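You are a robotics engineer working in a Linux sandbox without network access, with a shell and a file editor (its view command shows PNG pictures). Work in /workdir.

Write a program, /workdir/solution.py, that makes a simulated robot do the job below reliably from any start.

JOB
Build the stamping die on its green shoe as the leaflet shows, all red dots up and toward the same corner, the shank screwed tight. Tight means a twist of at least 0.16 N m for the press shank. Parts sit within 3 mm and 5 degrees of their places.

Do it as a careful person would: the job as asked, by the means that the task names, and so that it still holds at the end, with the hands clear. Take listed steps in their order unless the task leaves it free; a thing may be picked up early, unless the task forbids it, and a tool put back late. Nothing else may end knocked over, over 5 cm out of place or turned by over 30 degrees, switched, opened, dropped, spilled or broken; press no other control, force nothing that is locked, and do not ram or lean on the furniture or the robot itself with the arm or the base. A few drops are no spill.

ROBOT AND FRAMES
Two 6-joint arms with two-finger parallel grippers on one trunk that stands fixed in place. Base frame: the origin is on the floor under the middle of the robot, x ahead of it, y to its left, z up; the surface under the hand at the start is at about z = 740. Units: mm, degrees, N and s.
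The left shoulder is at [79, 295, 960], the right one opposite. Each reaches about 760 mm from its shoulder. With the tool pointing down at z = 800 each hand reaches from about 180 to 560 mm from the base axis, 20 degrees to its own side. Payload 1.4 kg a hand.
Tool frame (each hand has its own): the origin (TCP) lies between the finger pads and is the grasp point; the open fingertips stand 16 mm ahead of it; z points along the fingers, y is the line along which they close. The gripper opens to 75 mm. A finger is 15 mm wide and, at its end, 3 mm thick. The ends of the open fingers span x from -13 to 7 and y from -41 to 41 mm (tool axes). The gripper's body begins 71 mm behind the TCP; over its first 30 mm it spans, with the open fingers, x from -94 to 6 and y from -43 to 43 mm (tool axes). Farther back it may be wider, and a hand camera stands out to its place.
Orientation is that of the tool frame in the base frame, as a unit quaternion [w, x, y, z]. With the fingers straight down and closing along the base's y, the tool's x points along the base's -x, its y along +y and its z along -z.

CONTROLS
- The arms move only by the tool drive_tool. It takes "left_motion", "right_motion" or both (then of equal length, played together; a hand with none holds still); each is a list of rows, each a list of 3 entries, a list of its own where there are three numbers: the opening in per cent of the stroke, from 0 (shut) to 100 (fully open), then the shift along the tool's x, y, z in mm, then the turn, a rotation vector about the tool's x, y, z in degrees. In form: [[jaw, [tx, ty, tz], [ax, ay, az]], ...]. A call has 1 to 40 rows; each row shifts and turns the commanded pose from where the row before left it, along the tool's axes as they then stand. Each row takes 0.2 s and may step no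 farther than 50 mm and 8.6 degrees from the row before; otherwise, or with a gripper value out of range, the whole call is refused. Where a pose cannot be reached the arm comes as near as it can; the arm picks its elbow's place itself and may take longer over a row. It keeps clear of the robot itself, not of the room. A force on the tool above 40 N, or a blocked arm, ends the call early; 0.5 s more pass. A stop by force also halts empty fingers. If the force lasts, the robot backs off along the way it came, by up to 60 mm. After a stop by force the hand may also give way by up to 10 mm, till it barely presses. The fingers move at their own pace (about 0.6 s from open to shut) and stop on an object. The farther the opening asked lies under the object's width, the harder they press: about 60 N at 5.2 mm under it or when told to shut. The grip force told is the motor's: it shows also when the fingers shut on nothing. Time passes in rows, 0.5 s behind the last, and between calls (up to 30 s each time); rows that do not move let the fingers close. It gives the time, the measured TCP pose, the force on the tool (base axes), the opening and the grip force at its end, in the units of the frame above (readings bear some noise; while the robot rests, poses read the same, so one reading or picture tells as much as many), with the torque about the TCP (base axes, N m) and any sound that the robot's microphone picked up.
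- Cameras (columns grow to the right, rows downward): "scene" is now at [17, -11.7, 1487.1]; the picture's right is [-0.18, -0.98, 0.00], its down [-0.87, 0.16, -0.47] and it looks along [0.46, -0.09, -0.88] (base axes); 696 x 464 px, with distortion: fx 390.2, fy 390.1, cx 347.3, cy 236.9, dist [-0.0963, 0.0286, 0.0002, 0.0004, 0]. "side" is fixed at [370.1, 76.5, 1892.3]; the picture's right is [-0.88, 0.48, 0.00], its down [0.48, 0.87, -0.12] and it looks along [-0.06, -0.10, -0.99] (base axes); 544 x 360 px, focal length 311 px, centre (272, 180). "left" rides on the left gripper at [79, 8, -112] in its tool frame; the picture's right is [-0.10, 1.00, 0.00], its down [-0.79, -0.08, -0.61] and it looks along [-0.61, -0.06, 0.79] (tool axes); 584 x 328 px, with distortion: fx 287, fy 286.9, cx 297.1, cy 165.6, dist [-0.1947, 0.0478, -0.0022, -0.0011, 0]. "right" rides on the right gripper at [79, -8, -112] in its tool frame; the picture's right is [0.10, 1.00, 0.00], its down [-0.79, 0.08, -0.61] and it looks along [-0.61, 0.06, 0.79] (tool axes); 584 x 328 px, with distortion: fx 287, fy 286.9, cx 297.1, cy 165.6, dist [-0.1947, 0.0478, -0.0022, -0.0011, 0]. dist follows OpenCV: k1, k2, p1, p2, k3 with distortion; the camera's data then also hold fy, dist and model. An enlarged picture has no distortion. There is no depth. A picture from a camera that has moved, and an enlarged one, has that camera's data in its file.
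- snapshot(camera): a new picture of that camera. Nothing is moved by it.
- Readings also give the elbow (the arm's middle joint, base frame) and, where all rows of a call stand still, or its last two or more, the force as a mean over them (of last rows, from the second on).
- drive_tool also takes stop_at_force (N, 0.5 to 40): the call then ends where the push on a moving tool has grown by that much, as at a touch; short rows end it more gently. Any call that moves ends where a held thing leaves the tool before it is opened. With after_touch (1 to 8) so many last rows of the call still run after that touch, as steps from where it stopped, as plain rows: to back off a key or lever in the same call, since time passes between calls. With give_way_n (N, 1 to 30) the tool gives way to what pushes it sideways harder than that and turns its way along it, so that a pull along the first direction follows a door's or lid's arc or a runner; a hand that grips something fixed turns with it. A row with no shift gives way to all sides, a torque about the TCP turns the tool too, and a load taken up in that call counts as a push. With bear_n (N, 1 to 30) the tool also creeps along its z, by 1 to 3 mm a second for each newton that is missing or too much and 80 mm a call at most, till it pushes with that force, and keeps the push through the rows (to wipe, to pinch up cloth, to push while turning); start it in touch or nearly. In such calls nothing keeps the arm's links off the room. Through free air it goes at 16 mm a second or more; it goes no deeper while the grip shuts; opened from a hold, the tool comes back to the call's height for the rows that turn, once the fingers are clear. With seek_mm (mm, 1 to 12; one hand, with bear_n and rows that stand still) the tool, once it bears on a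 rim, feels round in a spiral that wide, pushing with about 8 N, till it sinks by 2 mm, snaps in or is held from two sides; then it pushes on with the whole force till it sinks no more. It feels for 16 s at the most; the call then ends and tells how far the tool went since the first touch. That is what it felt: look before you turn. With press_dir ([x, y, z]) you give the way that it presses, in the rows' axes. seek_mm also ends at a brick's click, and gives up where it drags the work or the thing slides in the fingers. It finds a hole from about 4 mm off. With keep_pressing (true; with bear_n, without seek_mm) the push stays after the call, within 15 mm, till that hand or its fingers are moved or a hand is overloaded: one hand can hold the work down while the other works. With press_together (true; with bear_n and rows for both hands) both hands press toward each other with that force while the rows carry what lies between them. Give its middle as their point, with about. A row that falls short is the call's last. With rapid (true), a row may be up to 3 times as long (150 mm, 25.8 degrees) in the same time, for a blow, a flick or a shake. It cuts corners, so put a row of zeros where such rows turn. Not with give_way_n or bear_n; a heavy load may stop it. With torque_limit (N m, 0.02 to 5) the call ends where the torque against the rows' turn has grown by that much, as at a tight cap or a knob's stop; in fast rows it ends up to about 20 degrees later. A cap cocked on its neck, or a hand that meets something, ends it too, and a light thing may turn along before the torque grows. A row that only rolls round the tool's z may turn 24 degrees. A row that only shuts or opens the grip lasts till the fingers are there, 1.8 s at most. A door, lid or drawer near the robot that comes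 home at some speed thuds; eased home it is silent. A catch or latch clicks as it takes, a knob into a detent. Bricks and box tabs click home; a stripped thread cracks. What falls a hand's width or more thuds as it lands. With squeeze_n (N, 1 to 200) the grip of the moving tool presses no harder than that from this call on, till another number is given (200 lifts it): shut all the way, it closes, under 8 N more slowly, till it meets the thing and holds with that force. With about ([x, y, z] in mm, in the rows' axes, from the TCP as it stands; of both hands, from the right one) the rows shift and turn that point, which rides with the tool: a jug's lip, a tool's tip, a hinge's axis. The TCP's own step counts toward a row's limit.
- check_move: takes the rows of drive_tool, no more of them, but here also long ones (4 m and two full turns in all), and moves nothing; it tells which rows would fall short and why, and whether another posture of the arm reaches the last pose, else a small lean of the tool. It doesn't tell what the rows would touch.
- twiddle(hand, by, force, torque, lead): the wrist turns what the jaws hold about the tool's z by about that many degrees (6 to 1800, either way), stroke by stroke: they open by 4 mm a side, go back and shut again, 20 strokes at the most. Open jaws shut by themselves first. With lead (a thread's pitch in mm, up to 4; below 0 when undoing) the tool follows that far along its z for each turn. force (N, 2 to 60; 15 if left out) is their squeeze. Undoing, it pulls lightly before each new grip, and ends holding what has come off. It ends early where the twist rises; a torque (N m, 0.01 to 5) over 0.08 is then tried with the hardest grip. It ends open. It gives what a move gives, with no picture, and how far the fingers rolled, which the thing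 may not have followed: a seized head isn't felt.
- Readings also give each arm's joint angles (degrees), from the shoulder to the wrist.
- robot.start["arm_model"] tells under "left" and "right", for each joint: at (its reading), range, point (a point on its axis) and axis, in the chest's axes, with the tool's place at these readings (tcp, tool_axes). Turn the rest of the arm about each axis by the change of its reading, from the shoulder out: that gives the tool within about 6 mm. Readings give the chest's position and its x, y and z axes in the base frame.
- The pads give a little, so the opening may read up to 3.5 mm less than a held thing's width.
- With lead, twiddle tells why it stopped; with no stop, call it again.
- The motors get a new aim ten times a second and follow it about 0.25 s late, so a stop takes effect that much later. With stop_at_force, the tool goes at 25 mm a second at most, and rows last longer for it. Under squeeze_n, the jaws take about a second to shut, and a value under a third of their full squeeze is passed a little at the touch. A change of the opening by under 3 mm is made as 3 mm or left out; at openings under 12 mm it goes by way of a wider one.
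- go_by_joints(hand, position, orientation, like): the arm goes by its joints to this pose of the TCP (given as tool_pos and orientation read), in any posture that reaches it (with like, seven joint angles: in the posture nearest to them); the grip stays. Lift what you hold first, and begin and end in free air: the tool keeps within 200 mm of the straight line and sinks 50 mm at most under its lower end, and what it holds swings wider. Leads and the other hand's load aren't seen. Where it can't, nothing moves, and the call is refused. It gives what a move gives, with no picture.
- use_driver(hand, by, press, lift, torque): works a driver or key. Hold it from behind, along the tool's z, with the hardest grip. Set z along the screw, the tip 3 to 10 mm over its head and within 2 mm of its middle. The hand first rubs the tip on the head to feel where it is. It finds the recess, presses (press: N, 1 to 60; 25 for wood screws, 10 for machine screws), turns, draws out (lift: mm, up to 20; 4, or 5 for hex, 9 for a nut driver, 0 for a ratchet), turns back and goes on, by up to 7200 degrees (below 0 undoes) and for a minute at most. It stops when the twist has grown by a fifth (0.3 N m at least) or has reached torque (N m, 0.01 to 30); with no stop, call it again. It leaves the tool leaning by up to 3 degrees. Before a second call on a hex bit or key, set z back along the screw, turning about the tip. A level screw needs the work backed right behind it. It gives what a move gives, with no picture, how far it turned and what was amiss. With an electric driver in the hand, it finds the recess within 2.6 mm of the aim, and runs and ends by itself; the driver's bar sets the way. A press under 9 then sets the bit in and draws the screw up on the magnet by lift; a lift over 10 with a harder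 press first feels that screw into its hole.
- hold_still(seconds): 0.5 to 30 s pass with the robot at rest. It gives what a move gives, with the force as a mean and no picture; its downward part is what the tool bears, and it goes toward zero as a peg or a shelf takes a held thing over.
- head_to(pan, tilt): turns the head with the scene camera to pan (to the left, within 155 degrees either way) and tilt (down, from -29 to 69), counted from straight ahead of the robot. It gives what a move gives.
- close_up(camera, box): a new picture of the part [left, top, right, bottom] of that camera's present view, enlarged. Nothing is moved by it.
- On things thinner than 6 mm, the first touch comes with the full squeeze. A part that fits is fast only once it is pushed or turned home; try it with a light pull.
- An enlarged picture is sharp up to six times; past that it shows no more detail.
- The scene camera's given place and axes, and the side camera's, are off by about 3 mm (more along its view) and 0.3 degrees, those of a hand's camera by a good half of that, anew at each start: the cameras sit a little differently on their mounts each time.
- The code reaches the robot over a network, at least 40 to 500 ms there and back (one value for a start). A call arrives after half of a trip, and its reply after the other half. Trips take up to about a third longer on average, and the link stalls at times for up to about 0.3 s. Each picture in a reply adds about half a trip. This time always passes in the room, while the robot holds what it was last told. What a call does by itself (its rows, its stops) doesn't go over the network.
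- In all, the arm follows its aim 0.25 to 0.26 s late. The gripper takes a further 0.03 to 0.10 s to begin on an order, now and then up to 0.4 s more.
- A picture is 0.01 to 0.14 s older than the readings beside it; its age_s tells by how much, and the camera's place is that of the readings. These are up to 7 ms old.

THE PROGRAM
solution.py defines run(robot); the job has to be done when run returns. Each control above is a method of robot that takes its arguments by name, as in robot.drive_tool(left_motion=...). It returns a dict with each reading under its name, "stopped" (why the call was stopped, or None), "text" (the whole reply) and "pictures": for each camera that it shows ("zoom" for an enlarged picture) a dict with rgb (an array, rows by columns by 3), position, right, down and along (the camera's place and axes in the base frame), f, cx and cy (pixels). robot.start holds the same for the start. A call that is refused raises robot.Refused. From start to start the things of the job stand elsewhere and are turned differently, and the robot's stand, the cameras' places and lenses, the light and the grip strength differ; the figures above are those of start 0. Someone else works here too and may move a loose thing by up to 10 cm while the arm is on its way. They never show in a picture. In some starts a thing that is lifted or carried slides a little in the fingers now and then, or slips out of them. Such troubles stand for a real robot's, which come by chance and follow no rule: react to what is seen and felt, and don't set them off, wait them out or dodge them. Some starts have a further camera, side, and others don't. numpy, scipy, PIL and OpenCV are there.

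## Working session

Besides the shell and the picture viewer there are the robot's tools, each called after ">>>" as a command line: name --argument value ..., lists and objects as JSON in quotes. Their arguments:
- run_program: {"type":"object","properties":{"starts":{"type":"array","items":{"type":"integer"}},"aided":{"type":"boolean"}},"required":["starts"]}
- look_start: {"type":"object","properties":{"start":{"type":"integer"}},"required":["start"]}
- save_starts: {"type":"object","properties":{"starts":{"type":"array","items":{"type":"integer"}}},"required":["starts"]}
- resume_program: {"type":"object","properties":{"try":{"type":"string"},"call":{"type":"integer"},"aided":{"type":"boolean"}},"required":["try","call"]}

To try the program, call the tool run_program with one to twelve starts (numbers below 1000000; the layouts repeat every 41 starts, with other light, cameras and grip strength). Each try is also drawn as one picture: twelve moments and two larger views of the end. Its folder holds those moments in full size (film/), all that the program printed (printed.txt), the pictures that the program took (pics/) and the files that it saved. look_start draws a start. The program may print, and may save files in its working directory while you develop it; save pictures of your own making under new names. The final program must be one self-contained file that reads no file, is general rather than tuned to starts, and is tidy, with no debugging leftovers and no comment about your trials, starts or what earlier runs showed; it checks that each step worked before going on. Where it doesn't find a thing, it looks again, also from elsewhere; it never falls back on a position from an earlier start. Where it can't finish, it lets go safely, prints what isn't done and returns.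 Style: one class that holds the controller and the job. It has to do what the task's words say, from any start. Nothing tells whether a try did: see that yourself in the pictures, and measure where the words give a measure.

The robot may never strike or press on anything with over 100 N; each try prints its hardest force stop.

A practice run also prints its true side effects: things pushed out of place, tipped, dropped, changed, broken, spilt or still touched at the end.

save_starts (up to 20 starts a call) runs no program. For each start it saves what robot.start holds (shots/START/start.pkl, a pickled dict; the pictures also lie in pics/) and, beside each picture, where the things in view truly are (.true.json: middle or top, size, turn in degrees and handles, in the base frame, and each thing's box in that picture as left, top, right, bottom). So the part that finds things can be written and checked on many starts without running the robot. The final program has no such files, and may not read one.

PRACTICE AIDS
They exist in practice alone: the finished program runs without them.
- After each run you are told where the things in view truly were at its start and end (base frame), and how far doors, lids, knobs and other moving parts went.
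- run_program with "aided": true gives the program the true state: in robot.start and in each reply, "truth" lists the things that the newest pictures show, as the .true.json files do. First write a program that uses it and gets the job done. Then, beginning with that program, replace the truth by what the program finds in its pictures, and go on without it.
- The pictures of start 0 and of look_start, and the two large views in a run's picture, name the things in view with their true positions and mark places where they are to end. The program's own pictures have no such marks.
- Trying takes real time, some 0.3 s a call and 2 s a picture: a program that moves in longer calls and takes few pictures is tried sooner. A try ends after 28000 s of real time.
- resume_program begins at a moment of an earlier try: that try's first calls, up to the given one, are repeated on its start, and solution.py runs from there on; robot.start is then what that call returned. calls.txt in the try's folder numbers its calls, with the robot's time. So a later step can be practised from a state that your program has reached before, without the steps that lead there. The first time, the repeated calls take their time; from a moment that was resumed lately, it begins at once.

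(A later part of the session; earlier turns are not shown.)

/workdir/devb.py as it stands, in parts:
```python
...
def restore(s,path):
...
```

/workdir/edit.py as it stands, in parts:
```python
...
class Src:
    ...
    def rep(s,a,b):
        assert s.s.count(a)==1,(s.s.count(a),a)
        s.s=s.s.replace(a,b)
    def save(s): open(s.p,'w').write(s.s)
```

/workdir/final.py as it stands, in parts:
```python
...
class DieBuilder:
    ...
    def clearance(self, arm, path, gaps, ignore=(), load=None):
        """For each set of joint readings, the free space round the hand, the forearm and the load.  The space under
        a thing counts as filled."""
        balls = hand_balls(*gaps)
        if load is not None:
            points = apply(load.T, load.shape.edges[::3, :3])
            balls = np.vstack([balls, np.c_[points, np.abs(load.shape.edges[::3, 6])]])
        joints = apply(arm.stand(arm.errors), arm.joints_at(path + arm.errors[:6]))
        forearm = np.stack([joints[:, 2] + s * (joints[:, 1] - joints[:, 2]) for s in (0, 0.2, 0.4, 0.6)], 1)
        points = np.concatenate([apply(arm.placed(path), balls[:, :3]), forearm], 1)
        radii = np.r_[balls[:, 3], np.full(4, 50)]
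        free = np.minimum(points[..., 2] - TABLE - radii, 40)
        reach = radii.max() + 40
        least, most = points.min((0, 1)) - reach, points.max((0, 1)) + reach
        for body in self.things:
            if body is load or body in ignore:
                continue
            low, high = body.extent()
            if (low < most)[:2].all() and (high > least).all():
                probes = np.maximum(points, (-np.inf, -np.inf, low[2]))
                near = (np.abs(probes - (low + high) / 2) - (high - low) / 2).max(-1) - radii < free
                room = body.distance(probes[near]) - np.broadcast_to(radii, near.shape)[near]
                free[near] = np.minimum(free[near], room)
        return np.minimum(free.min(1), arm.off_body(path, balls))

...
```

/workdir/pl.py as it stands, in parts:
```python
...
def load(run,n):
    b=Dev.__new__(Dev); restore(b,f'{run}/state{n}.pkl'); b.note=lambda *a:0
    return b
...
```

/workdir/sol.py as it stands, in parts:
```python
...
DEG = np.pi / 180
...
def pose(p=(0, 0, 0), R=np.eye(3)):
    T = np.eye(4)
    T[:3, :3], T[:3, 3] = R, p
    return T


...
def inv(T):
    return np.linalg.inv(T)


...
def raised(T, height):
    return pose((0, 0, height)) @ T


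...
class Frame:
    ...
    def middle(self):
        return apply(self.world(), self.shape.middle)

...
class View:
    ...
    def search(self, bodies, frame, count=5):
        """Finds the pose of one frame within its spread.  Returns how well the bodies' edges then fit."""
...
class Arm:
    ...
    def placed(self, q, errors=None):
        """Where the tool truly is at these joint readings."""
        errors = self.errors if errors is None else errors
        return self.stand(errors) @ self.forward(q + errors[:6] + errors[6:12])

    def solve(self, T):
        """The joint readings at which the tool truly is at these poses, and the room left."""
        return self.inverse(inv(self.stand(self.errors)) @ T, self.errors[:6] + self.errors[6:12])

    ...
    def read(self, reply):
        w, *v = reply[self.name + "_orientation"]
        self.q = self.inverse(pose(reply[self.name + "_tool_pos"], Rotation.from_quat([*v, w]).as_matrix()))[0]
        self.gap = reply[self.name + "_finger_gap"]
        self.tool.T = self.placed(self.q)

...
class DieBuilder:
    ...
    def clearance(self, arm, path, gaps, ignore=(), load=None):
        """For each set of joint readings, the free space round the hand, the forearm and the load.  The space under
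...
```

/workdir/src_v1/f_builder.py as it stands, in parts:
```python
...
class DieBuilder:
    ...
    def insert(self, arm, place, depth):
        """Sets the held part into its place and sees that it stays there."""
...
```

```bash
cd /workdir; cat src/d_arm.py src/e_hand.py; cat build.py
```

```text
# ------------------------------------------------------------------------------------ arm

def turns(axis, angles):
    return Rotation.from_rotvec(np.multiply.outer(angles, axis)).as_matrix()


class Arm:
    """Kinematics of one arm, and an estimate of how its true pose differs from its readings.

    Joint angles are counted about base z, three times y, then z and x of the level arm.  The errors are
    a fixed offset and a changing slack for each joint, and a shift and a tilt of the arm's base.
    """

    UPPER, FORE, WRIST, SHOULDER = 264.0, np.array([245.0, 60.0]), 74.0, 20.0
    TCP = np.array([44.0, 0.0, 166.3])      # from the crossing of the last two axes, in tool axes
    TOOL = rot(Y * 90 * DEG)
    SLACK = np.array([0.2, 0.2, 0.25, 0.4, 0.4, 0.4]) * DEG

    def __init__(self, name, start):
        model = start["arm_model"][name]
        self.name, self.side = name, 1 if name == "left" else -1
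        self.base = np.add(start["chest position"], np.multiply(model["point"][0], [1, 1, 0]))
        sign = -self.side * np.array([1, -self.side, -self.side, -self.side, -1, 1])
        ranges = np.delete(model["range"], 2, axis=0) - np.array([0, 0, 90, 0, 90, 0])[:, None]
        self.limits = np.sort(sign[:, None] * ranges, axis=1) * DEG
        self.errors = np.zeros(18)
        self.cov = np.diag(np.r_[np.full(6, 2.2 * DEG), self.SLACK, np.full(3, 9.0), np.full(3, 0.6 * DEG)] ** 2)
        self.tool = Frame(np.eye(4))
        self.camera = Frame(None, self.tool, spread(1.7, 0.02))
        self.fingers = Frame(np.eye(4), self.tool)
        self.q = self.aim = self.held = None
        self.origin = self.pickup = None    # where the held part was taken from, and the tool's pose there
        self.looks = 0
        self.gap = self.jaw = self.width = 75.0

    def joints_at(self, q):
        """Shoulder, elbow, wrist pitch joint and wrist crossing for n x 6 joint angles: n x 4 x 3."""
        pitch = np.cumsum(q[:, 1:4], axis=1)
        c, s = np.cos(pitch).T, np.sin(pitch).T
        out = np.cumsum([self.SHOULDER + 0 * c[0], self.UPPER * s[0], self.FORE @ [c[1], s[1]], self.WRIST * c[2]], 0).T
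        up = np.cumsum([0 * c[0], self.UPPER * c[0], self.FORE @ [-s[1], c[1]], -self.WRIST * s[2]], 0).T
        return self.base + np.stack([out * np.cos(q[:, :1]), out * np.sin(q[:, :1]), up], -1)

    def forward(self, q):
        many = np.atleast_2d(q)
        T = np.tile(np.eye(4), (len(many), 1, 1))
        T[:, :3, :3] = (turns(Z, many[:, 0]) @ turns(Y, many[:, 1:4].sum(1)) @ turns(Z, many[:, 4])
                        @ turns(X, many[:, 5]) @ self.TOOL)
        T[:, :3, 3] = self.joints_at(many)[:, 3] + T[:, :3, :3] @ self.TCP
        return T if np.ndim(q) == 2 else T[0]

    def inverse(self, T, offsets=0):
        """Joint readings for tool poses, and the room in degrees that is left to the nearest joint limit."""
        many = T.reshape(-1, 4, 4)
        wrist = many[:, :3, 3] - many[:, :3, :3] @ self.TCP - self.base
        swing = np.arctan2(wrist[:, 1], wrist[:, 0])
        M = turns(Z, -swing) @ many[:, :3, :3] @ self.TOOL.T
        pitch = np.arctan2(-M[:, 2, 0], M[:, 0, 0])
        out = np.hypot(wrist[:, 0], wrist[:, 1]) - self.SHOULDER - self.WRIST * np.cos(pitch)
        up = wrist[:, 2] + self.WRIST * np.sin(pitch)
        span, fore = np.hypot(out, up), norm(self.FORE)
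        cosine = (span ** 2 - self.UPPER ** 2 - fore ** 2) / (2 * self.UPPER * fore)
        bend = np.arccos(np.clip(cosine, -1, 1))
        shoulder = np.arctan2(out, up) - np.arctan2(fore * np.sin(bend), self.UPPER + fore * np.cos(bend))
        elbow = bend - np.arctan2(*self.FORE)
        q = np.c_[swing, shoulder, elbow, pitch - shoulder - elbow, np.arcsin(np.clip(M[:, 1, 0], -1, 1)),
                  np.arctan2(-M[:, 1, 2], M[:, 1, 1])] - offsets
        room = np.minimum(q - self.limits[:, 0], self.limits[:, 1] - q).min(1) / DEG
        stretch = np.minimum(bend, q[:, 2] + np.arctan2(*self.FORE)) / DEG
        room = np.minimum(room, (stretch - 12) / 2 - 50 * np.maximum(cosine - 1, 0))
        return (q, room) if T.ndim == 3 else (q[0], room[0])

    def stand(self, errors):
        return moved(pose(self.base), errors[12:]) @ pose(-self.base)

    def placed(self, q, errors=None):
        """Where the tool truly is at these joint readings."""
        errors = self.errors if errors is None else errors
        return self.stand(errors) @ self.forward(q + errors[:6] + errors[6:12])

    def solve(self, T):
        """The joint readings at which the tool truly is at these poses, and the room left."""
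        return self.inverse(inv(self.stand(self.errors)) @ T, self.errors[:6] + self.errors[6:12])

    def off_body(self, path, balls):
        """How far these balls on the tool stay from the robot's body, in truth and by the readings."""
        free = np.full(len(path), 40.0)
        for poses in (self.placed(path), self.forward(path)):
            near = poses[:, 0, 3] < 380
            distances = SHAPES["mount"].distance(apply(poses[near], balls[:, :3])) - balls[:, 3]
            free[near] = np.minimum(free[near], distances.min(1))
        return free

    def read(self, reply):
        w, *v = reply[self.name + "_orientation"]
        self.q = self.inverse(pose(reply[self.name + "_tool_pos"], Rotation.from_quat([*v, w]).as_matrix()))[0]
        self.gap = reply[self.name + "_finger_gap"]
        self.tool.T = self.placed(self.q)

    def expect(self):
        """Forgets part of the slack before a new look, and gives the tool its pose and covariance."""
        keep = np.r_[np.ones(6), np.full(6, 0.5), np.ones(6)]
        self.errors = self.errors * keep
        self.cov = self.cov * np.outer(keep, keep) + np.diag((1 - keep ** 2) * np.tile(self.SLACK, 3) ** 2)
        self.tool.T = self.placed(self.q)
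        self.flow = np.array([offset(self.tool.T, self.placed(self.q, self.errors + step)) * 1e5
                              for step in np.eye(18) * 1e-5]).T
        self.tool.cov = self.flow @ self.cov @ self.flow.T + spread(0.1, 0.01)

    def learn(self, cov):
        """Takes in that the tool has been seen at its frame's pose, with this covariance."""
        self.looks += 1
        gain = self.cov @ self.flow.T @ np.linalg.inv(self.tool.cov)
        for _ in range(3):
            self.errors = self.errors + gain @ offset(self.placed(self.q), self.tool.T)
        self.cov = self.cov - gain @ (self.tool.cov - cov) @ gain.T


# ----------------------------------------------------------------------------------- hand

# A finger's cross-sections: z, least x, greatest x, thickness.
FINGER = np.array([(16, -5, 7, 3), (-12, -30, 7.4, 7), (-32, -56, 7.4, 15), (-46, -92, 7.4, 21), (-62, -94, 7.4, 24)])
# The ends of its edges that the camera sees, with y counted from its pad.
FINGER_EDGES = [((5, 0, 15.3), (-2.5, 0, 15.3)), ((-7.2, 0, 13), (-21.4, 0, -5)), ((-21.4, 0, -5), (-40.2, 0, -35)),
                ((7.4, 2.27, 12), (7.4, 5.84, -8)), ((7.4, 7.1, -14), (7.4, 21.7, -49))]
LENS = np.array([79.0, 0.0, -112.0])


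def finger_sections(heights):
    return np.c_[heights, np.transpose([np.interp(-heights, -FINGER[:, 0], column) for column in FINGER.T[1:]])]


def hand_shape(gap):
    """The gripper as its camera sees it."""
    shape = Shape().hull(list(itertools.product((-94, 8), (-65, 65), (-62, -100))))
    for side in (-1, 1):
        for pair in (FINGER[:2], FINGER[1:3], FINGER[2:]):
            shape.hull([(x, side * (gap / 2 + y), z + 0.5) for z, least, most, thick in pair
                        for x in (least - 1, most + 0.5) for y in (-0.7, thick + 1)])
        for ends in FINGER_EDGES:
            shape.line(*[(x, side * (gap / 2 + y), z) for x, y, z in ends])
    return shape


@functools.lru_cache(None)
def hand_balls(*gaps):
    """Balls (x, y, z, radius) that cover the gripper, its camera and the wrist at these openings."""
    balls = []
    for z, least, most, thick in finger_sections(np.array([16, 13, 9, 4, -2, -9, -18, -28, -38, -48, -60.0])):
        xs = np.linspace(least, most, max(3, int((most - least) / 16) + 2))
        for y in (min(gaps) / 2, max(gaps) / 2 + thick):
            balls += [(x, side * y, z, min(2, (16 - z) / 16)) for x in xs for side in (-1, 1)]
    balls += [(x, y, -67, 4.5) for x in np.linspace(-90, 2, 8) for y in np.linspace(-38, 38, 7)]
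    balls += [(x, y, z, 12) for x in np.linspace(-83, -5, 4) for y in (-31, 0, 31) for z in (-84, -112)]
    balls += [(86, 0, -121, 20), (55, 0, -122, 14), (28, 0, -118, 14)]
    balls += [(-44, 0, z, 38) for z in (-140, -166, -195)]
    return np.array(balls)


# Per kind: the ways to close on it (axis, width, heights of the grip), and the turns that leave it the same.
HALF_TURN = [np.eye(4), turn(Z, np.pi)]
ANY_TURN = [turn(Z, k * 15 * DEG) for k in range(24)]
HOLDS = {
    "insert": ([(Y, 40, (12, 15, 17)), (X, 64, (12, 15, 17))], [np.eye(4)]),
    "guide": ([(X, 68, (7, 9)), (Y, 14, (7, 9))], HALF_TURN),
    "pillar": ([(Y, 16, (75, 92))], ANY_TURN),
    "stripper": ([(Y, 56, (4.5, 6, 7.5))], [np.eye(4)]),
    "spring": ([(Y, 28, (16, 21))], ANY_TURN),
    "punch plate": ([(Y, 56, (5, 7, 9))], [np.eye(4)]),
    "round punch": ([(Y, 13, (55, 56.5))], ANY_TURN),
    "square punch": ([(Y, 30, (55, 56.5)), (X, 27, (55, 56.5))], HALF_TURN),
    "top plate": ([(Y, 56, (8, 11))], HALF_TURN),
    "shank": ([(Y, 25, (33, 38))], ANY_TURN),
    "rest": ([(Y, 40, (6, 7.5))], ANY_TURN),
}


def nearest_like(kind, T, other):
    """Of the poses in which a part looks as it does at T, the one that is turned least from `other`."""
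    return min(T @ np.array(HOLDS[kind][1]), key=lambda like: norm(offset(like, other)[3:]))


def opening(width, margin):
    return min(75.0, width + 2 * margin)


@functools.lru_cache(None)
def grips(kind):
    """The grips on a part: poses of the tool in the part's frame, widths, costs for a poor hold or a poor view,
    and whether the part's foot is out of the camera's sight."""
    shape, found = SHAPES[kind], []
    pad = np.array(list(itertools.product(np.arange(-6, 7, 1.5), (0,), np.arange(-12, 16, 1.5))))
    ways, symmetries = HOLDS[kind]
    signs = (1,) if len(symmetries) > 1 else (1, -1)
    for (axis, width, heights), sign in itertools.product(ways, signs):
        balls = hand_balls(opening(width, 6))
        for height, angle, depth in itertools.product(heights, np.arange(-135, 136, 7.5), (2, 8, 13)):
            along = rot(axis * angle * DEG) @ -Z
            G = pose(height * Z - depth * along, np.c_[np.cross(sign * axis, along), sign * axis, along])
            touching = np.mean(shape.distance(apply(G, pad + Y * (width / 2 - 1.2))) < 0)
            room = shape.distance(apply(G, balls[:, :3])) - balls[:, 3]
            if touching > 0.1 and room.min() > 1.5:
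                foot = apply(inv(G), np.zeros(3)) - LENS
                unseen = np.arctan2(-foot[0], foot[2]) < 12 * DEG
                ray = shape.middle - apply(G, LENS)
                featureless = kind == "guide" and abs(ray[2]) < 0.25 * norm(ray)
                found.append((G, width, 0.15 / touching + 5 * featureless, unseen))
    return [np.array(column) for column in zip(*found)]


def rough_grips(part):
    """Poses of the tool for dragging a part over the table, with their openings and costs: the open fingers round it,
    askew and off the middle too, or the shut ones over a pillar hole if it is a plate."""
    T, shape = part.world(), part.shape
    top = part.extent()[1][2]
    level = np.flatnonzero(np.abs(T[2, :3]) < 0.5)
    short, long = level[np.argsort(shape.sizes[level])]
    tips = np.array([(x, side * y, 16) for side in (-1, 1) for y in (40.5, shape.sizes[short] / 2) for x in (-5, 7)])
    holes = apply(T, [(x, y, 0) for _, x, y, _, _ in PILLAR_HOLES])[:, :2] if shape.is_plate else ()
    heading, found = np.arctan2(T[1, long], T[0, long]), []
    for yaw, roll, tilt in itertools.product(range(0, 360, 10), (-10, 0, 10), range(-30, 61, 10)):
        R = rot(Z * (heading + yaw * DEG)) @ rot(X * roll * DEG) @ rot(Y * (180 - tilt) * DEG)
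        if abs(tilt) <= 10:
            found += [(pose((*hole, top + 4) - R @ (1, 0, 16), R), 0, 1.5 + abs(tilt) / 20) for hole in holes]
        drops = (tips @ R[2]).reshape(2, 2, 2).min(2)
        for height, along in itertools.product({TABLE + 2.5, max(TABLE + 2.5, top - 16)}, range(-50, 51, 25)):
            z = height - drops.min()
            if z + drops[:, 1].max() < top - 3 and abs(along) < max(shape.sizes[long] / 2 - 20, 1):
                middle = part.middle() + along * T[:3, long] - 10 * R[:, 2]
                cost = abs(roll) / 15 + abs(along) / 80 + abs(np.sin(2 * yaw * DEG))
                found.append((pose((*middle[:2], z), R), 75, cost))
    return [np.array(column) for column in zip(*found)]
import glob
src=''.join(open(f).read() for f in sorted(glob.glob('/workdir/src/*.py')))
open('/workdir/sol.py','w').write(src)
print(len(src.splitlines()),'lines')
import re
t=open('/workdir/sol.py').read()
t=re.sub(r'^ *self\.note\(.*\n','',t,flags=re.M)
t=t.replace('''    def note(self, *what):
        pass

''','')
t=t.replace('\n\n\n\ndef camera_pose','\n\n\ndef camera_pose')
assert 'note' not in t
compile(t,'final','exec')
open('/workdir/final.py','w').write(t)
```

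```bash
cd /workdir; cat > t_150.py <<'E'
import sys; sys.path.insert(0,'/workdir')
from devb import *
class D(DieBuilder):
    def __init__(s): pass
b=D(); restore(b,'055_start150/state658.pkl')
arm=b.right; print(b.rest_home, arm.held.middle(), arm.origin.middle())
for t in b.things:
    if t.parent is None: print(t.kind,t.middle())
part=arm.held
goal=pose((b.rest_home-arm.origin.middle())*[1,1,0])@arm.origin.T
goal=raised(goal,16)
T=goal@inv(part.T)
q,room=arm.solve(T); print(q/DEG,room)
print(b.clearance(arm,q[None],(38,38),load=part), b.clearance(arm,q[None],(38,38),ignore=[part]))
for t in b.things:
    if t is not part: print(t.kind,b.clearance(arm,q[None],(38,),ignore=[o for o in b.things if o is not t],load=part))
print(arm.placed(arm.q)[:3,3], T[:3,3])
E
OMP_NUM_THREADS=1 python3 t_150.py; grep -n "SETBACK\|MARK" runs/055_start150/log.txt | head -50
```

```text
[ 376.24 -498.49  745.  ] [ 399.24 -515.03  765.19] [ 335.79 -583.28  744.99]
leaflet [ 720.74 -137.32  867.81]
block [ 493.31 -417.81  756.53]
shoe [ 406.42 -179.54  757.2 ]
[-34.94  42.36   4.91  42.93  -1.13  40.87] 34.57568188926342
[-3.01] [19.41]
leaflet [-3.01]
block [-3.01]
pillar [-3.01]
pillar [-3.01]
round punch [-3.01]
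shoe [-3.01]
top plate [-3.01]
punch plate [-3.01]
square punch [-3.01]
guide [-3.01]
guide [-3.01]
spring [-3.01]
spring [-3.01]
insert [-3.01]
stripper [-3.01]
shank [-3.01]
[ 399.14 -514.9   779.62] [ 376.07 -498.27  775.42]
1:   1.8 MARK recover 3
18:  10.0 MARK insert 14
34:  48.4 SETBACK the insert slipped out of the fingers
35:  48.4 MARK recover 28
39:  56.9 MARK insert 39
71:  91.0 MARK guide 61
115: 122.7 MARK guide 89
155: 153.4 MARK pillar 115
199: 190.7 MARK pillar 145
244: 233.6 MARK stripper 176
259: 264.4 SETBACK the stripper slipped out of the fingers
260: 264.4 MARK recover 189
264: 271.3 MARK stripper 200
303: 319.4 MARK spring 231
335: 352.5 MARK spring 253
384: 393.1 MARK punch plate 286
404: 426.4 MARK punch plate 304
443: 473.2 MARK round punch 334
475: 507.8 MARK square punch 356
511: 542.6 MARK top plate 382
545: 577.0 MARK shank 408
555: 595.2 SETBACK the shank slipped out of the fingers
556: 595.2 MARK recover 416
560: 600.0 MARK shank 427
570: 619.3 SETBACK the shank slipped out of the fingers
571: 619.3 MARK recover 435
575: 624.0 MARK shank 446
589: 648.8 SETBACK the shank slipped out of the fingers
590: 648.8 MARK recover 458
594: 654.1 MARK shank 469
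611: 679.3 SETBACK the shank slipped out of the fingers
612: 679.3 MARK recover 484
617: 684.1 MARK shank 495
651: 726.9 MARK stroke 519
779: 928.7 MARK straighten 619
807: 961.2 MARK straighten 639
830: 991.6 SETBACK there is no room for the hand
831: 991.6 MARK recover 658
853:1030.4 SETBACK there is no room for the hand
854:1030.4 MARK recover 688
877:1081.2 MARK recover 719
```

```bash
cd /workdir; sed -n 545,655p runs/055_start150/log.txt | cut -c1-200
```

```text
 577.0 MARK shank 408
 577.0 plan shank 3.42 (np.float64(3.6906365421902843), 'right', array([ 266.5 , -386.12,  754.9 ])) None
 587.9    . r 28 miss [-0.56 -1.61 2.35 | 0.08 0.05 0.10] F [-0.7, 1.6, -0.5] Tz -0.04 gap 74.90 0.00 
 587.9   look 166 shank [0.77 0.77 0.93] f 515 rel [0.13 0.24 2.91 | -0.52 -0.37 -0.02] 
 589.8    . r 4 miss [0.20 0.41 0.16 | -0.19 -0.04 0.25] F [0.7, -1.4, 0.1] Tz 0.04 gap 36.90 0.00 
 589.8   look 167 shank [0.75 0.75 0.95] f 612 rel [0.78 -0.92 -0.02 | 0.20 0.03 -0.07] 
 592.1    . r 6 miss [-0.51 0.04 0.31 | -0.15 0.01 -0.07] F [-0.1, 0.1, 0.0] Tz -0.01 gap 36.90 0.10 
 592.1   look 168 shank [0.74 0.74 0.46] f 516 rel [0.11 0.70 0.24 | -0.39 -0.02 0.06] 
 593.5    . r 1 miss [0.68 0.35 -0.59 | 0.08 0.07 -0.26] F [0.8, -0.6, -0.3] Tz 0.02 gap 25.20 50.30 
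 595.2    . r 7 miss [-0.44 -0.19 -4.82 | 0.06 -0.14 -0.04] F [-0.1, -0.8, -0.9] Tz 0.03 gap 0.00 38.60 stopped in row 6 (right hand): the held thing left the tool; the commanded pose is now the measu
 595.2 SETBACK the shank slipped out of the fingers
 595.2 MARK recover 416
 596.3    . r 1 miss [0.00 0.20 -0.30 | 0.00 0.00 0.00] F [0.4, -1.0, -0.5] Tz 0.00 gap 32.00 0.00 
 600.0    . r 15 miss [0.07 1.17 0.61 | 0.05 0.13 -0.14] F [-0.3, 0.6, -0.3] Tz 0.03 gap 32.00 0.10 
 600.0 seek shank 0.82 [ 268.1  -417.54  753.75] [ 0.74 -0.67 -0.05]
 600.0 MARK shank 427
 600.0 plan shank 4.41 (np.float64(3.7108223165436645), 'right', array([ 250.84, -398.67,  754.9 ])) None
 611.5    . r 14 miss [0.07 -1.08 1.32 | -0.15 -0.03 0.14] F [-1.5, 0.5, 0.4] Tz 0.01 gap 74.80 0.10 
 611.5   look 169 shank [0.76 0.76 0.93] f 595 rel [-0.30 -0.38 2.42 | -0.63 -0.16 -0.01] 
 613.3    . r 4 miss [-0.72 -0.19 -0.12 | 0.02 -0.28 0.13] F [1.1, 0.2, 0.9] Tz -0.04 gap 36.70 0.10 
 613.3   look 170 shank [0.83 0.83 0.9 ] f 637 rel [0.73 1.01 0.06 | -0.38 0.10 0.06] 
 615.8    . r 6 miss [0.98 -0.37 -0.34 | 0.12 0.20 -0.13] F [-0.1, 0.5, -0.2] Tz 0.02 gap 36.70 0.10 
 615.8   look 171 shank [0.81 0.81 0.55] f 516 rel [-0.25 -0.75 0.02 | 0.43 -0.13 -0.05] 
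 617.3    . r 1 miss [1.08 -0.38 -0.13 | 0.06 0.12 -0.26] F [0.1, 0.0, 0.2] Tz -0.02 gap 25.20 50.60 
 619.3    . r 7 miss [-0.30 0.37 -2.21 | -0.10 -0.01 0.16] F [1.3, -2.2, -1.0] Tz 0.00 gap 0.00 38.70 stopped in row 7 (right hand): the held thing left the tool; the commanded pose is now the measure
 619.3 SETBACK the shank slipped out of the fingers
 619.3 MARK recover 435
 620.4    . r 1 miss [-0.20 -0.10 -0.40 | -0.00 -0.00 -0.00] F [-0.2, -0.3, 0.0] Tz 0.00 gap 32.00 0.00 
 624.0    . r 15 miss [0.68 0.77 0.60 | 0.13 0.07 0.19] F [0.2, -0.3, 1.1] Tz 0.01 gap 32.00 0.10 
 624.0 seek shank 0.81 [ 271.7  -408.78  753.75] [ 0.73 -0.68 -0.05]
 624.0 MARK shank 446
 624.0 plan shank 5.21 (np.float64(3.7107020420421346), 'right', array([ 248.12, -382.14,  754.9 ])) None
 635.9    . r 14 miss [-0.75 -2.26 1.02 | -0.21 0.15 0.29] F [-0.4, 0.8, 0.9] Tz 0.03 gap 74.60 0.00 
 635.9   look 172 shank [0.79 0.79 0.94] f 579 rel [-0.20 -0.67 2.21 | -0.29 -0.13 -0.04] 
 637.8    . r 4 miss [-0.08 -0.25 0.29 | 0.05 -0.36 -0.23] F [0.1, 1.0, 0.6] Tz 0.00 gap 36.70 0.10 
 637.8   look 173 shank [0.81 0.81 0.94] f 621 rel [0.57 0.71 -0.03 | 0.09 0.13 0.04] 
 640.2    . r 6 miss [0.45 0.61 -1.65 | -0.03 0.18 -0.34] F [0.8, 0.0, -0.4] Tz -0.02 gap 36.70 0.10 
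 640.2   look 174 shank [0.76 0.76 0.48] f 509 rel [-0.22 0.05 -0.20 | -0.33 0.03 -0.02] 
 641.4    . r 1 miss [0.15 0.47 -1.03 | -0.02 0.21 -0.01] F [0.1, 0.5, 0.2] Tz -0.01 gap 36.70 0.00 
 641.4   look 175 shank [0.77 0.77 0.48] f 515 rel [0.05 0.20 -0.05 | 0.18 -0.05 0.01] 
 643.2    . r 1 miss [0.15 0.47 -0.83 | -0.02 0.21 -0.01] F [0.1, 0.4, -0.2] Tz -0.02 gap 25.40 49.90 
 645.3    . r 7 miss [3.32 -1.31 -3.68 | -0.66 -1.02 0.07] F [0.3, 0.2, -1.9] Tz -0.01 gap 25.40 49.70 
 645.3   hold 176 shank 0.89 [0.02 0.18 -0.08 | -0.00 -0.18 0.00]
 648.8    . r 24 miss [-61.25 57.38 20.76 | 12.87 61.04 -23.24] F [2.0, -0.9, -0.5] Tz -0.02 gap 0.00 39.10 stopped in row 12 (right hand): the held thing left the tool; the commanded pose is now the 
 648.8 SETBACK the shank slipped out of the fingers
 648.8 MARK recover 458
 649.8    . r 1 miss [-0.30 0.51 -0.30 | -0.00 0.07 0.14] F [0.0, -0.2, 0.0] Tz 0.05 gap 32.00 0.00 
 654.1    . r 18 miss [1.07 0.57 0.52 | -0.02 -0.11 -0.13] F [-0.1, -0.7, 1.0] Tz 0.04 gap 32.00 0.00 
 654.1 seek shank 0.61 [ 408.79 -474.37  753.75] [ 0.44 -0.9  -0.05]
 654.1 MARK shank 469
 654.1 plan shank inf (np.float64(4.2244673426458865), 'right', array([ 373.18, -397.8 ,  754.9 ])) None
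 665.5    . r 15 miss [-1.03 -0.41 0.85 | 0.18 -0.24 0.11] F [1.9, -0.3, -0.6] Tz 0.01 gap 75.00 0.00 
 665.5   look 177 shank [0.82 0.82 0.6 ] f 502 rel [1.10 -1.21 0.96 | -0.26 0.71 -0.18] 
 667.4    . r 4 miss [0.09 -0.29 -0.15 | 0.07 0.23 -0.15] F [0.1, -0.9, 0.1] Tz 0.02 gap 37.10 0.10 
 667.4   look 178 shank [0.82 0.82 0.57] f 497 rel [-0.44 0.29 0.22 | -0.08 0.11 0.04] 
 669.9    . r 6 miss [-0.86 0.92 1.15 | -0.05 0.29 0.01] F [0.6, 0.4, 0.4] Tz -0.02 gap 37.10 0.00 
 669.9   look 179 shank [0.79 0.79 0.45] f 465 rel [-0.30 0.31 -0.28 | -0.00 0.00 0.00] 
 671.1    . r 1 miss [-0.53 -0.04 -1.23 | -0.08 -0.24 -0.00] F [0.3, 0.0, 0.6] Tz -0.02 gap 37.10 0.10 
 671.1   look 180 shank [0.81 0.81 0.43] f 464 rel [-0.66 1.00 -0.93 | -0.03 0.00 0.07] 
 672.4    . r 1 miss [1.19 0.57 -0.12 | -0.11 -0.39 0.04] F [-0.9, 0.8, 0.1] Tz 0.01 gap 37.10 0.00 
 672.4   look 181 shank [0.82 0.82 0.38] f 469 rel [0.25 0.35 0.10 | -0.13 -0.07 -0.02] 
 673.6    . r 1 miss [1.39 -1.17 -0.37 | -0.07 -0.09 -0.12] F [1.8, 0.1, -0.6] Tz 0.00 gap 37.10 0.00 
 674.7    . r 1 miss [0.29 -1.37 -0.18 | 0.01 0.28 -0.09] F [-1.6, 1.7, 0.2] Tz -0.01 gap 25.10 50.10 
 676.8    . r 7 miss [0.48 -0.10 -2.34 | -0.08 -0.12 -0.14] F [2.8, -1.0, -2.6] Tz 0.05 gap 25.10 50.00 
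 676.8   hold 182 shank 0.82 [-0.20 0.16 0.10 | -0.03 -0.14 -0.10]
 679.3    . r 13 miss [20.61 -16.42 26.34 | -0.03 5.15 20.88] F [2.5, -0.3, -0.3] Tz 0.02 gap 0.00 38.40 stopped in row 8 (right hand): the held thing left the tool; the commanded pose is now the meas
 679.3 SETBACK the shank slipped out of the fingers
 679.3 MARK recover 484
 680.4    . r 1 miss [0.49 0.10 -0.50 | -0.09 -0.07 0.01] F [-0.2, -0.2, 0.3] Tz -0.01 gap 32.00 0.10 
 684.1    . r 15 miss [-2.14 -0.76 0.03 | -0.20 -0.13 -0.05] F [-0.1, -0.5, -0.4] Tz -0.05 gap 32.00 0.00 
 684.1 seek rest 0.88 [ 336.92 -585.03  745.  ] [0. 0. 1.]
 684.1 seek shank 0.73 [ 395.41 -544.05  753.75] [-0.01  1.   -0.05]
 684.1 MARK shank 495
 684.1 plan shank 3.49 (np.float64(3.9234629445946583), 'right', array([ 418.03, -548.25,  754.9 ])) None
 698.4    . r 31 miss [1.03 2.51 0.70 | 0.37 -0.05 -0.23] F [-0.3, -0.4, 0.4] Tz -0.02 gap 75.00 0.10 
 698.4   look 183 shank [0.79 0.79 0.83] f 566 rel [-0.17 -1.86 -1.44 | -0.83 0.13 -0.19] 
 700.3    . r 4 miss [-0.92 -0.66 -0.56 | -0.19 0.19 0.50] F [-0.6, -0.2, 0.3] Tz 0.03 gap 37.10 0.10 
 700.3   look 184 shank [0.8  0.8  0.82] f 584 rel [-0.17 -0.43 0.20 | 0.14 -0.04 -0.09] 
 702.8    . r 6 miss [1.36 -0.31 0.90 | -0.06 0.08 0.02] F [-0.3, 1.0, 0.1] Tz -0.03 gap 37.10 0.10 
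 702.8   look 185 shank [0.77 0.77 0.51] f 471 rel [-0.15 0.14 -0.72 | 0.41 0.00 -0.06] 
 704.0    . r 1 miss [0.33 -0.51 -0.71 | -0.07 -0.15 -0.34] F [-0.7, 0.3, 1.8] Tz 0.00 gap 37.10 0.00 
 704.0   look 186 shank [0.75 0.75 0.56] f 472 rel [-0.00 0.15 -0.11 | 0.07 -0.07 0.01] 
 705.5    . r 1 miss [0.23 -0.70 -0.71 | -0.07 -0.15 -0.34] F [0.0, -1.0, 0.3] Tz -0.03 gap 25.00 50.10 
 707.6    . r 7 miss [-0.95 2.55 -4.82 | 1.03 0.19 0.12] F [0.8, 0.7, -1.4] Tz -0.02 gap 25.00 50.40 
 707.6   hold 187 shank 0.88 [0.19 0.04 0.04 | 0.03 -0.07 -0.06]
 715.8    . r 35 miss [-0.20 1.04 3.32 | 0.20 -0.58 -0.10] F [-0.4, 0.0, -0.9] Tz -0.03 gap 24.70 50.10 
 715.8   hold 188 shank 0.82 [1.07 0.19 1.08 | -0.17 -0.80 0.29]
 717.3    . r 2 miss [-0.23 -1.43 -0.39 | -0.35 -0.30 -0.15] F [-1.0, 0.7, -1.3] Tz -0.01 gap 24.70 50.10 
 717.3   hold 189 shank 0.85 [0.11 0.03 -0.38 | 0.09 -0.17 -0.15]
 717.3   look 189 rest [0.96 0.96 0.97] f 480 rel [2.05 -0.49 -0.91 | 0.34 0.26 0.12] 
 719.0    . r 3 miss [0.60 0.04 1.01 | 0.01 0.36 -0.03] F [0.1, 0.9, -0.7] Tz 0.00 gap 24.70 50.10 
 719.0   hold 190 shank 0.80 [-0.00 -0.04 0.05 | 0.05 0.05 -0.07]
 719.0   look 190 rest [0.95 0.95 0.91] f 479 rel [-0.20 -0.69 -0.11 | 0.01 0.02 -0.02] 
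 719.0 error [0.05 -0.65 10.89 | 0.10 0.44 -0.04]
 721.6    . r 6 miss [0.30 0.26 -1.27 | 0.31 0.21 0.36] F [0.6, 0.0, -1.1] Tz -0.02 gap 24.70 49.80 
 721.6   hold 191 shank 0.79 [0.09 -0.02 0.03 | -0.06 0.25 0.11]
 721.6   look 191 rest [0.92 0.92 0.69] f 468 rel [-0.02 -0.11 -0.33 | -0.03 -0.01 -0.01] 
 721.6 error [0.15 0.37 0.29 | 0.43 -0.03 0.36]
 723.2    . r 2 miss [-0.03 -0.33 2.12 | 0.03 0.04 0.27] F [-1.5, 0.3, 2.6] Tz 0.03 gap 24.70 50.20 
 723.2   hold 192 shank 0.83 [-0.14 -0.01 0.02 | 0.04 -0.09 -0.07]
 723.2   look 192 rest [0.91 0.91 0.74] f 469 rel [0.27 0.54 0.97 | -0.01 0.11 0.11] 
 723.2 error [0.11 0.13 0.20 | -0.02 0.26 0.37]
 725.0    . r 1 miss [-0.03 -0.43 2.31 | 0.03 0.04 0.27] F [-0.4, -0.4, 0.8] Tz 0.00 gap 31.70 0.00 
 726.9    . r 6 miss [1.00 -0.01 -3.13 | -0.00 0.00 -0.00] F [0.3, 0.4, -0.2] Tz -0.01 gap 31.70 0.00 
 726.9   look 193 shank [0.85 0.87 0.8 ] f 522 rel [-0.55 -0.01 -0.87 | -0.02 -0.02 -0.08] 
 726.9 error [0.05 -0.22 0.16 | -0.13 -0.08 0.00]
 726.9 MARK stroke 519
 726.9 plan stroke 1.37 180.00 0.13
 733.2    . r 17 miss [-0.96 -1.06 3.24 | -0.68 0.15 0.12] F [0.0, 0.2, 0.2] Tz 0.06 gap 75.00 0.00 
 733.2   look 194 shank [0.77 0.73 0.89] f 441 rel [-0.83 0.63 0.14 | -0.07 0.11 0.03] 
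 735.3    . r 5 miss [-0.63 0.63 -0.54 | 0.01 0.30 -0.10] F [-0.6, -0.6, 0.4] Tz -0.01 gap 37.10 0.10 
```

```bash
cd /workdir; cat > t_slips.py <<'E'
import glob,re,collections
slips=collections.Counter(); picks=collections.Counter(); per=collections.defaultdict(list)
for f in sorted(glob.glob('runs/0[345]*_start*/log.txt')):
    L=open(f).read().split('\n')
    if not L or 'MARK recover 3' not in L[0]: continue
    kind=None
    for l in L:
        m=re.search(r'plan (\D+?) (\d|inf)',l)
        if m: picks[m.group(1)]+=1
        m=re.search(r'SETBACK the (.*) (slipped|slid|has moved)',l)
        if m: slips[m.group(1),m.group(2)]+=1; per[f.split('/')[1]].append(m.group(1)+('' if m.group(2)=='slipped' else '*'))
for k in picks: print(k,picks[k],[slips[k,w] for w in('slipped','slid','has moved')], round(slips[k,'slipped']/picks[k],3))
for k,v in per.items(): print(k,v)
E
python3 t_slips.py
```

```text
insert 124 [6, 0, 0] 0.048
guide 268 [10, 0, 0] 0.037
pillar 211 [2, 5, 0] 0.009
stripper 203 [13, 0, 0] 0.064
spring 321 [10, 1, 0] 0.031
punch plate 200 [17, 0, 0] 0.085
round punch 99 [0, 0, 0] 0.0
square punch 123 [9, 0, 0] 0.073
top plate 173 [9, 0, 0] 0.052
shank 206 [19, 1, 0] 0.092
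stroke 103 [0, 0, 0] 0.0
031_start53 ['punch plate', 'shank', 'shank', 'shank']
031_start54 ['punch plate', 'top plate']
031_start55 ['insert', 'guide', 'square punch', 'shank', 'shank', 'shank']
033_start55 ['spring*', 'top plate']
033_start84 ['guide', 'spring']
036_start100 ['punch plate', 'square punch', 'square punch']
036_start101 ['guide']
036_start82 ['square punch', 'shank']
036_start85 ['guide', 'square punch']
036_start92 ['pillar*', 'stripper', 'punch plate', 'shank']
036_start97 ['top plate']
036_start99 ['pillar*']
039_start22 ['insert', 'stripper']
039_start24 ['shank']
039_start25 ['stripper', 'punch plate']
039_start26 ['punch plate', 'shank*']
039_start85 ['stripper', 'stripper', 'spring', 'spring', 'top plate']
043_start130 ['guide']
043_start27 ['stripper']
043_start29 ['punch plate']
045_start61 ['top plate']
045_start62 ['guide', 'pillar*', 'spring']
045_start64 ['punch plate', 'punch plate', 'top plate', 'top plate', 'shank']
045_start69 ['stripper', 'spring']
050_start47 ['spring', 'spring', 'punch plate', 'square punch']
050_start50 ['spring', 'punch plate']
050_start83 ['punch plate']
050_start90 ['shank']
050_start94 ['shank']
051_start103 ['pillar*']
051_start41 ['stripper']
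053_start102 ['guide', 'guide']
053_start105 ['top plate']
053_start109 ['stripper']
053_start111 ['spring']
053_start112 ['guide', 'punch plate', 'top plate']
053_start140 ['pillar']
055_start141 ['insert']
055_start142 ['stripper', 'punch plate', 'punch plate', 'square punch']
055_start145 ['stripper', 'square punch', 'square punch']
055_start148 ['guide', 'stripper', 'punch plate', 'shank']
055_start150 ['insert', 'stripper', 'shank', 'shank', 'shank', 'shank']
055_start151 ['insert', 'insert', 'pillar', 'shank', 'shank']
055_start152 ['pillar*', 'spring', 'punch plate']
```

```bash
cd /workdir; python3 - <<'E'
from edit import Src
s=Src('src/f_builder.py')
s.rep("np.c_[points, np.abs(load.shape.edges[::3, 6])]]","np.c_[points, np.abs(load.shape.edges[::3, 6]).clip(0, 14)]]")
s.save()
E
python3 build.py; OMP_NUM_THREADS=1 python3 t_150.py | sed -n 5,7p; ./res.sh; rm -rf src_v9; cp -r src src_v9; awk 'length>120' final.py
```

```text
2186 lines
[-34.94  42.36   4.91  42.93  -1.13  40.87] 34.57568188926342
[2.99] [19.41]
leaflet [2.99]
```

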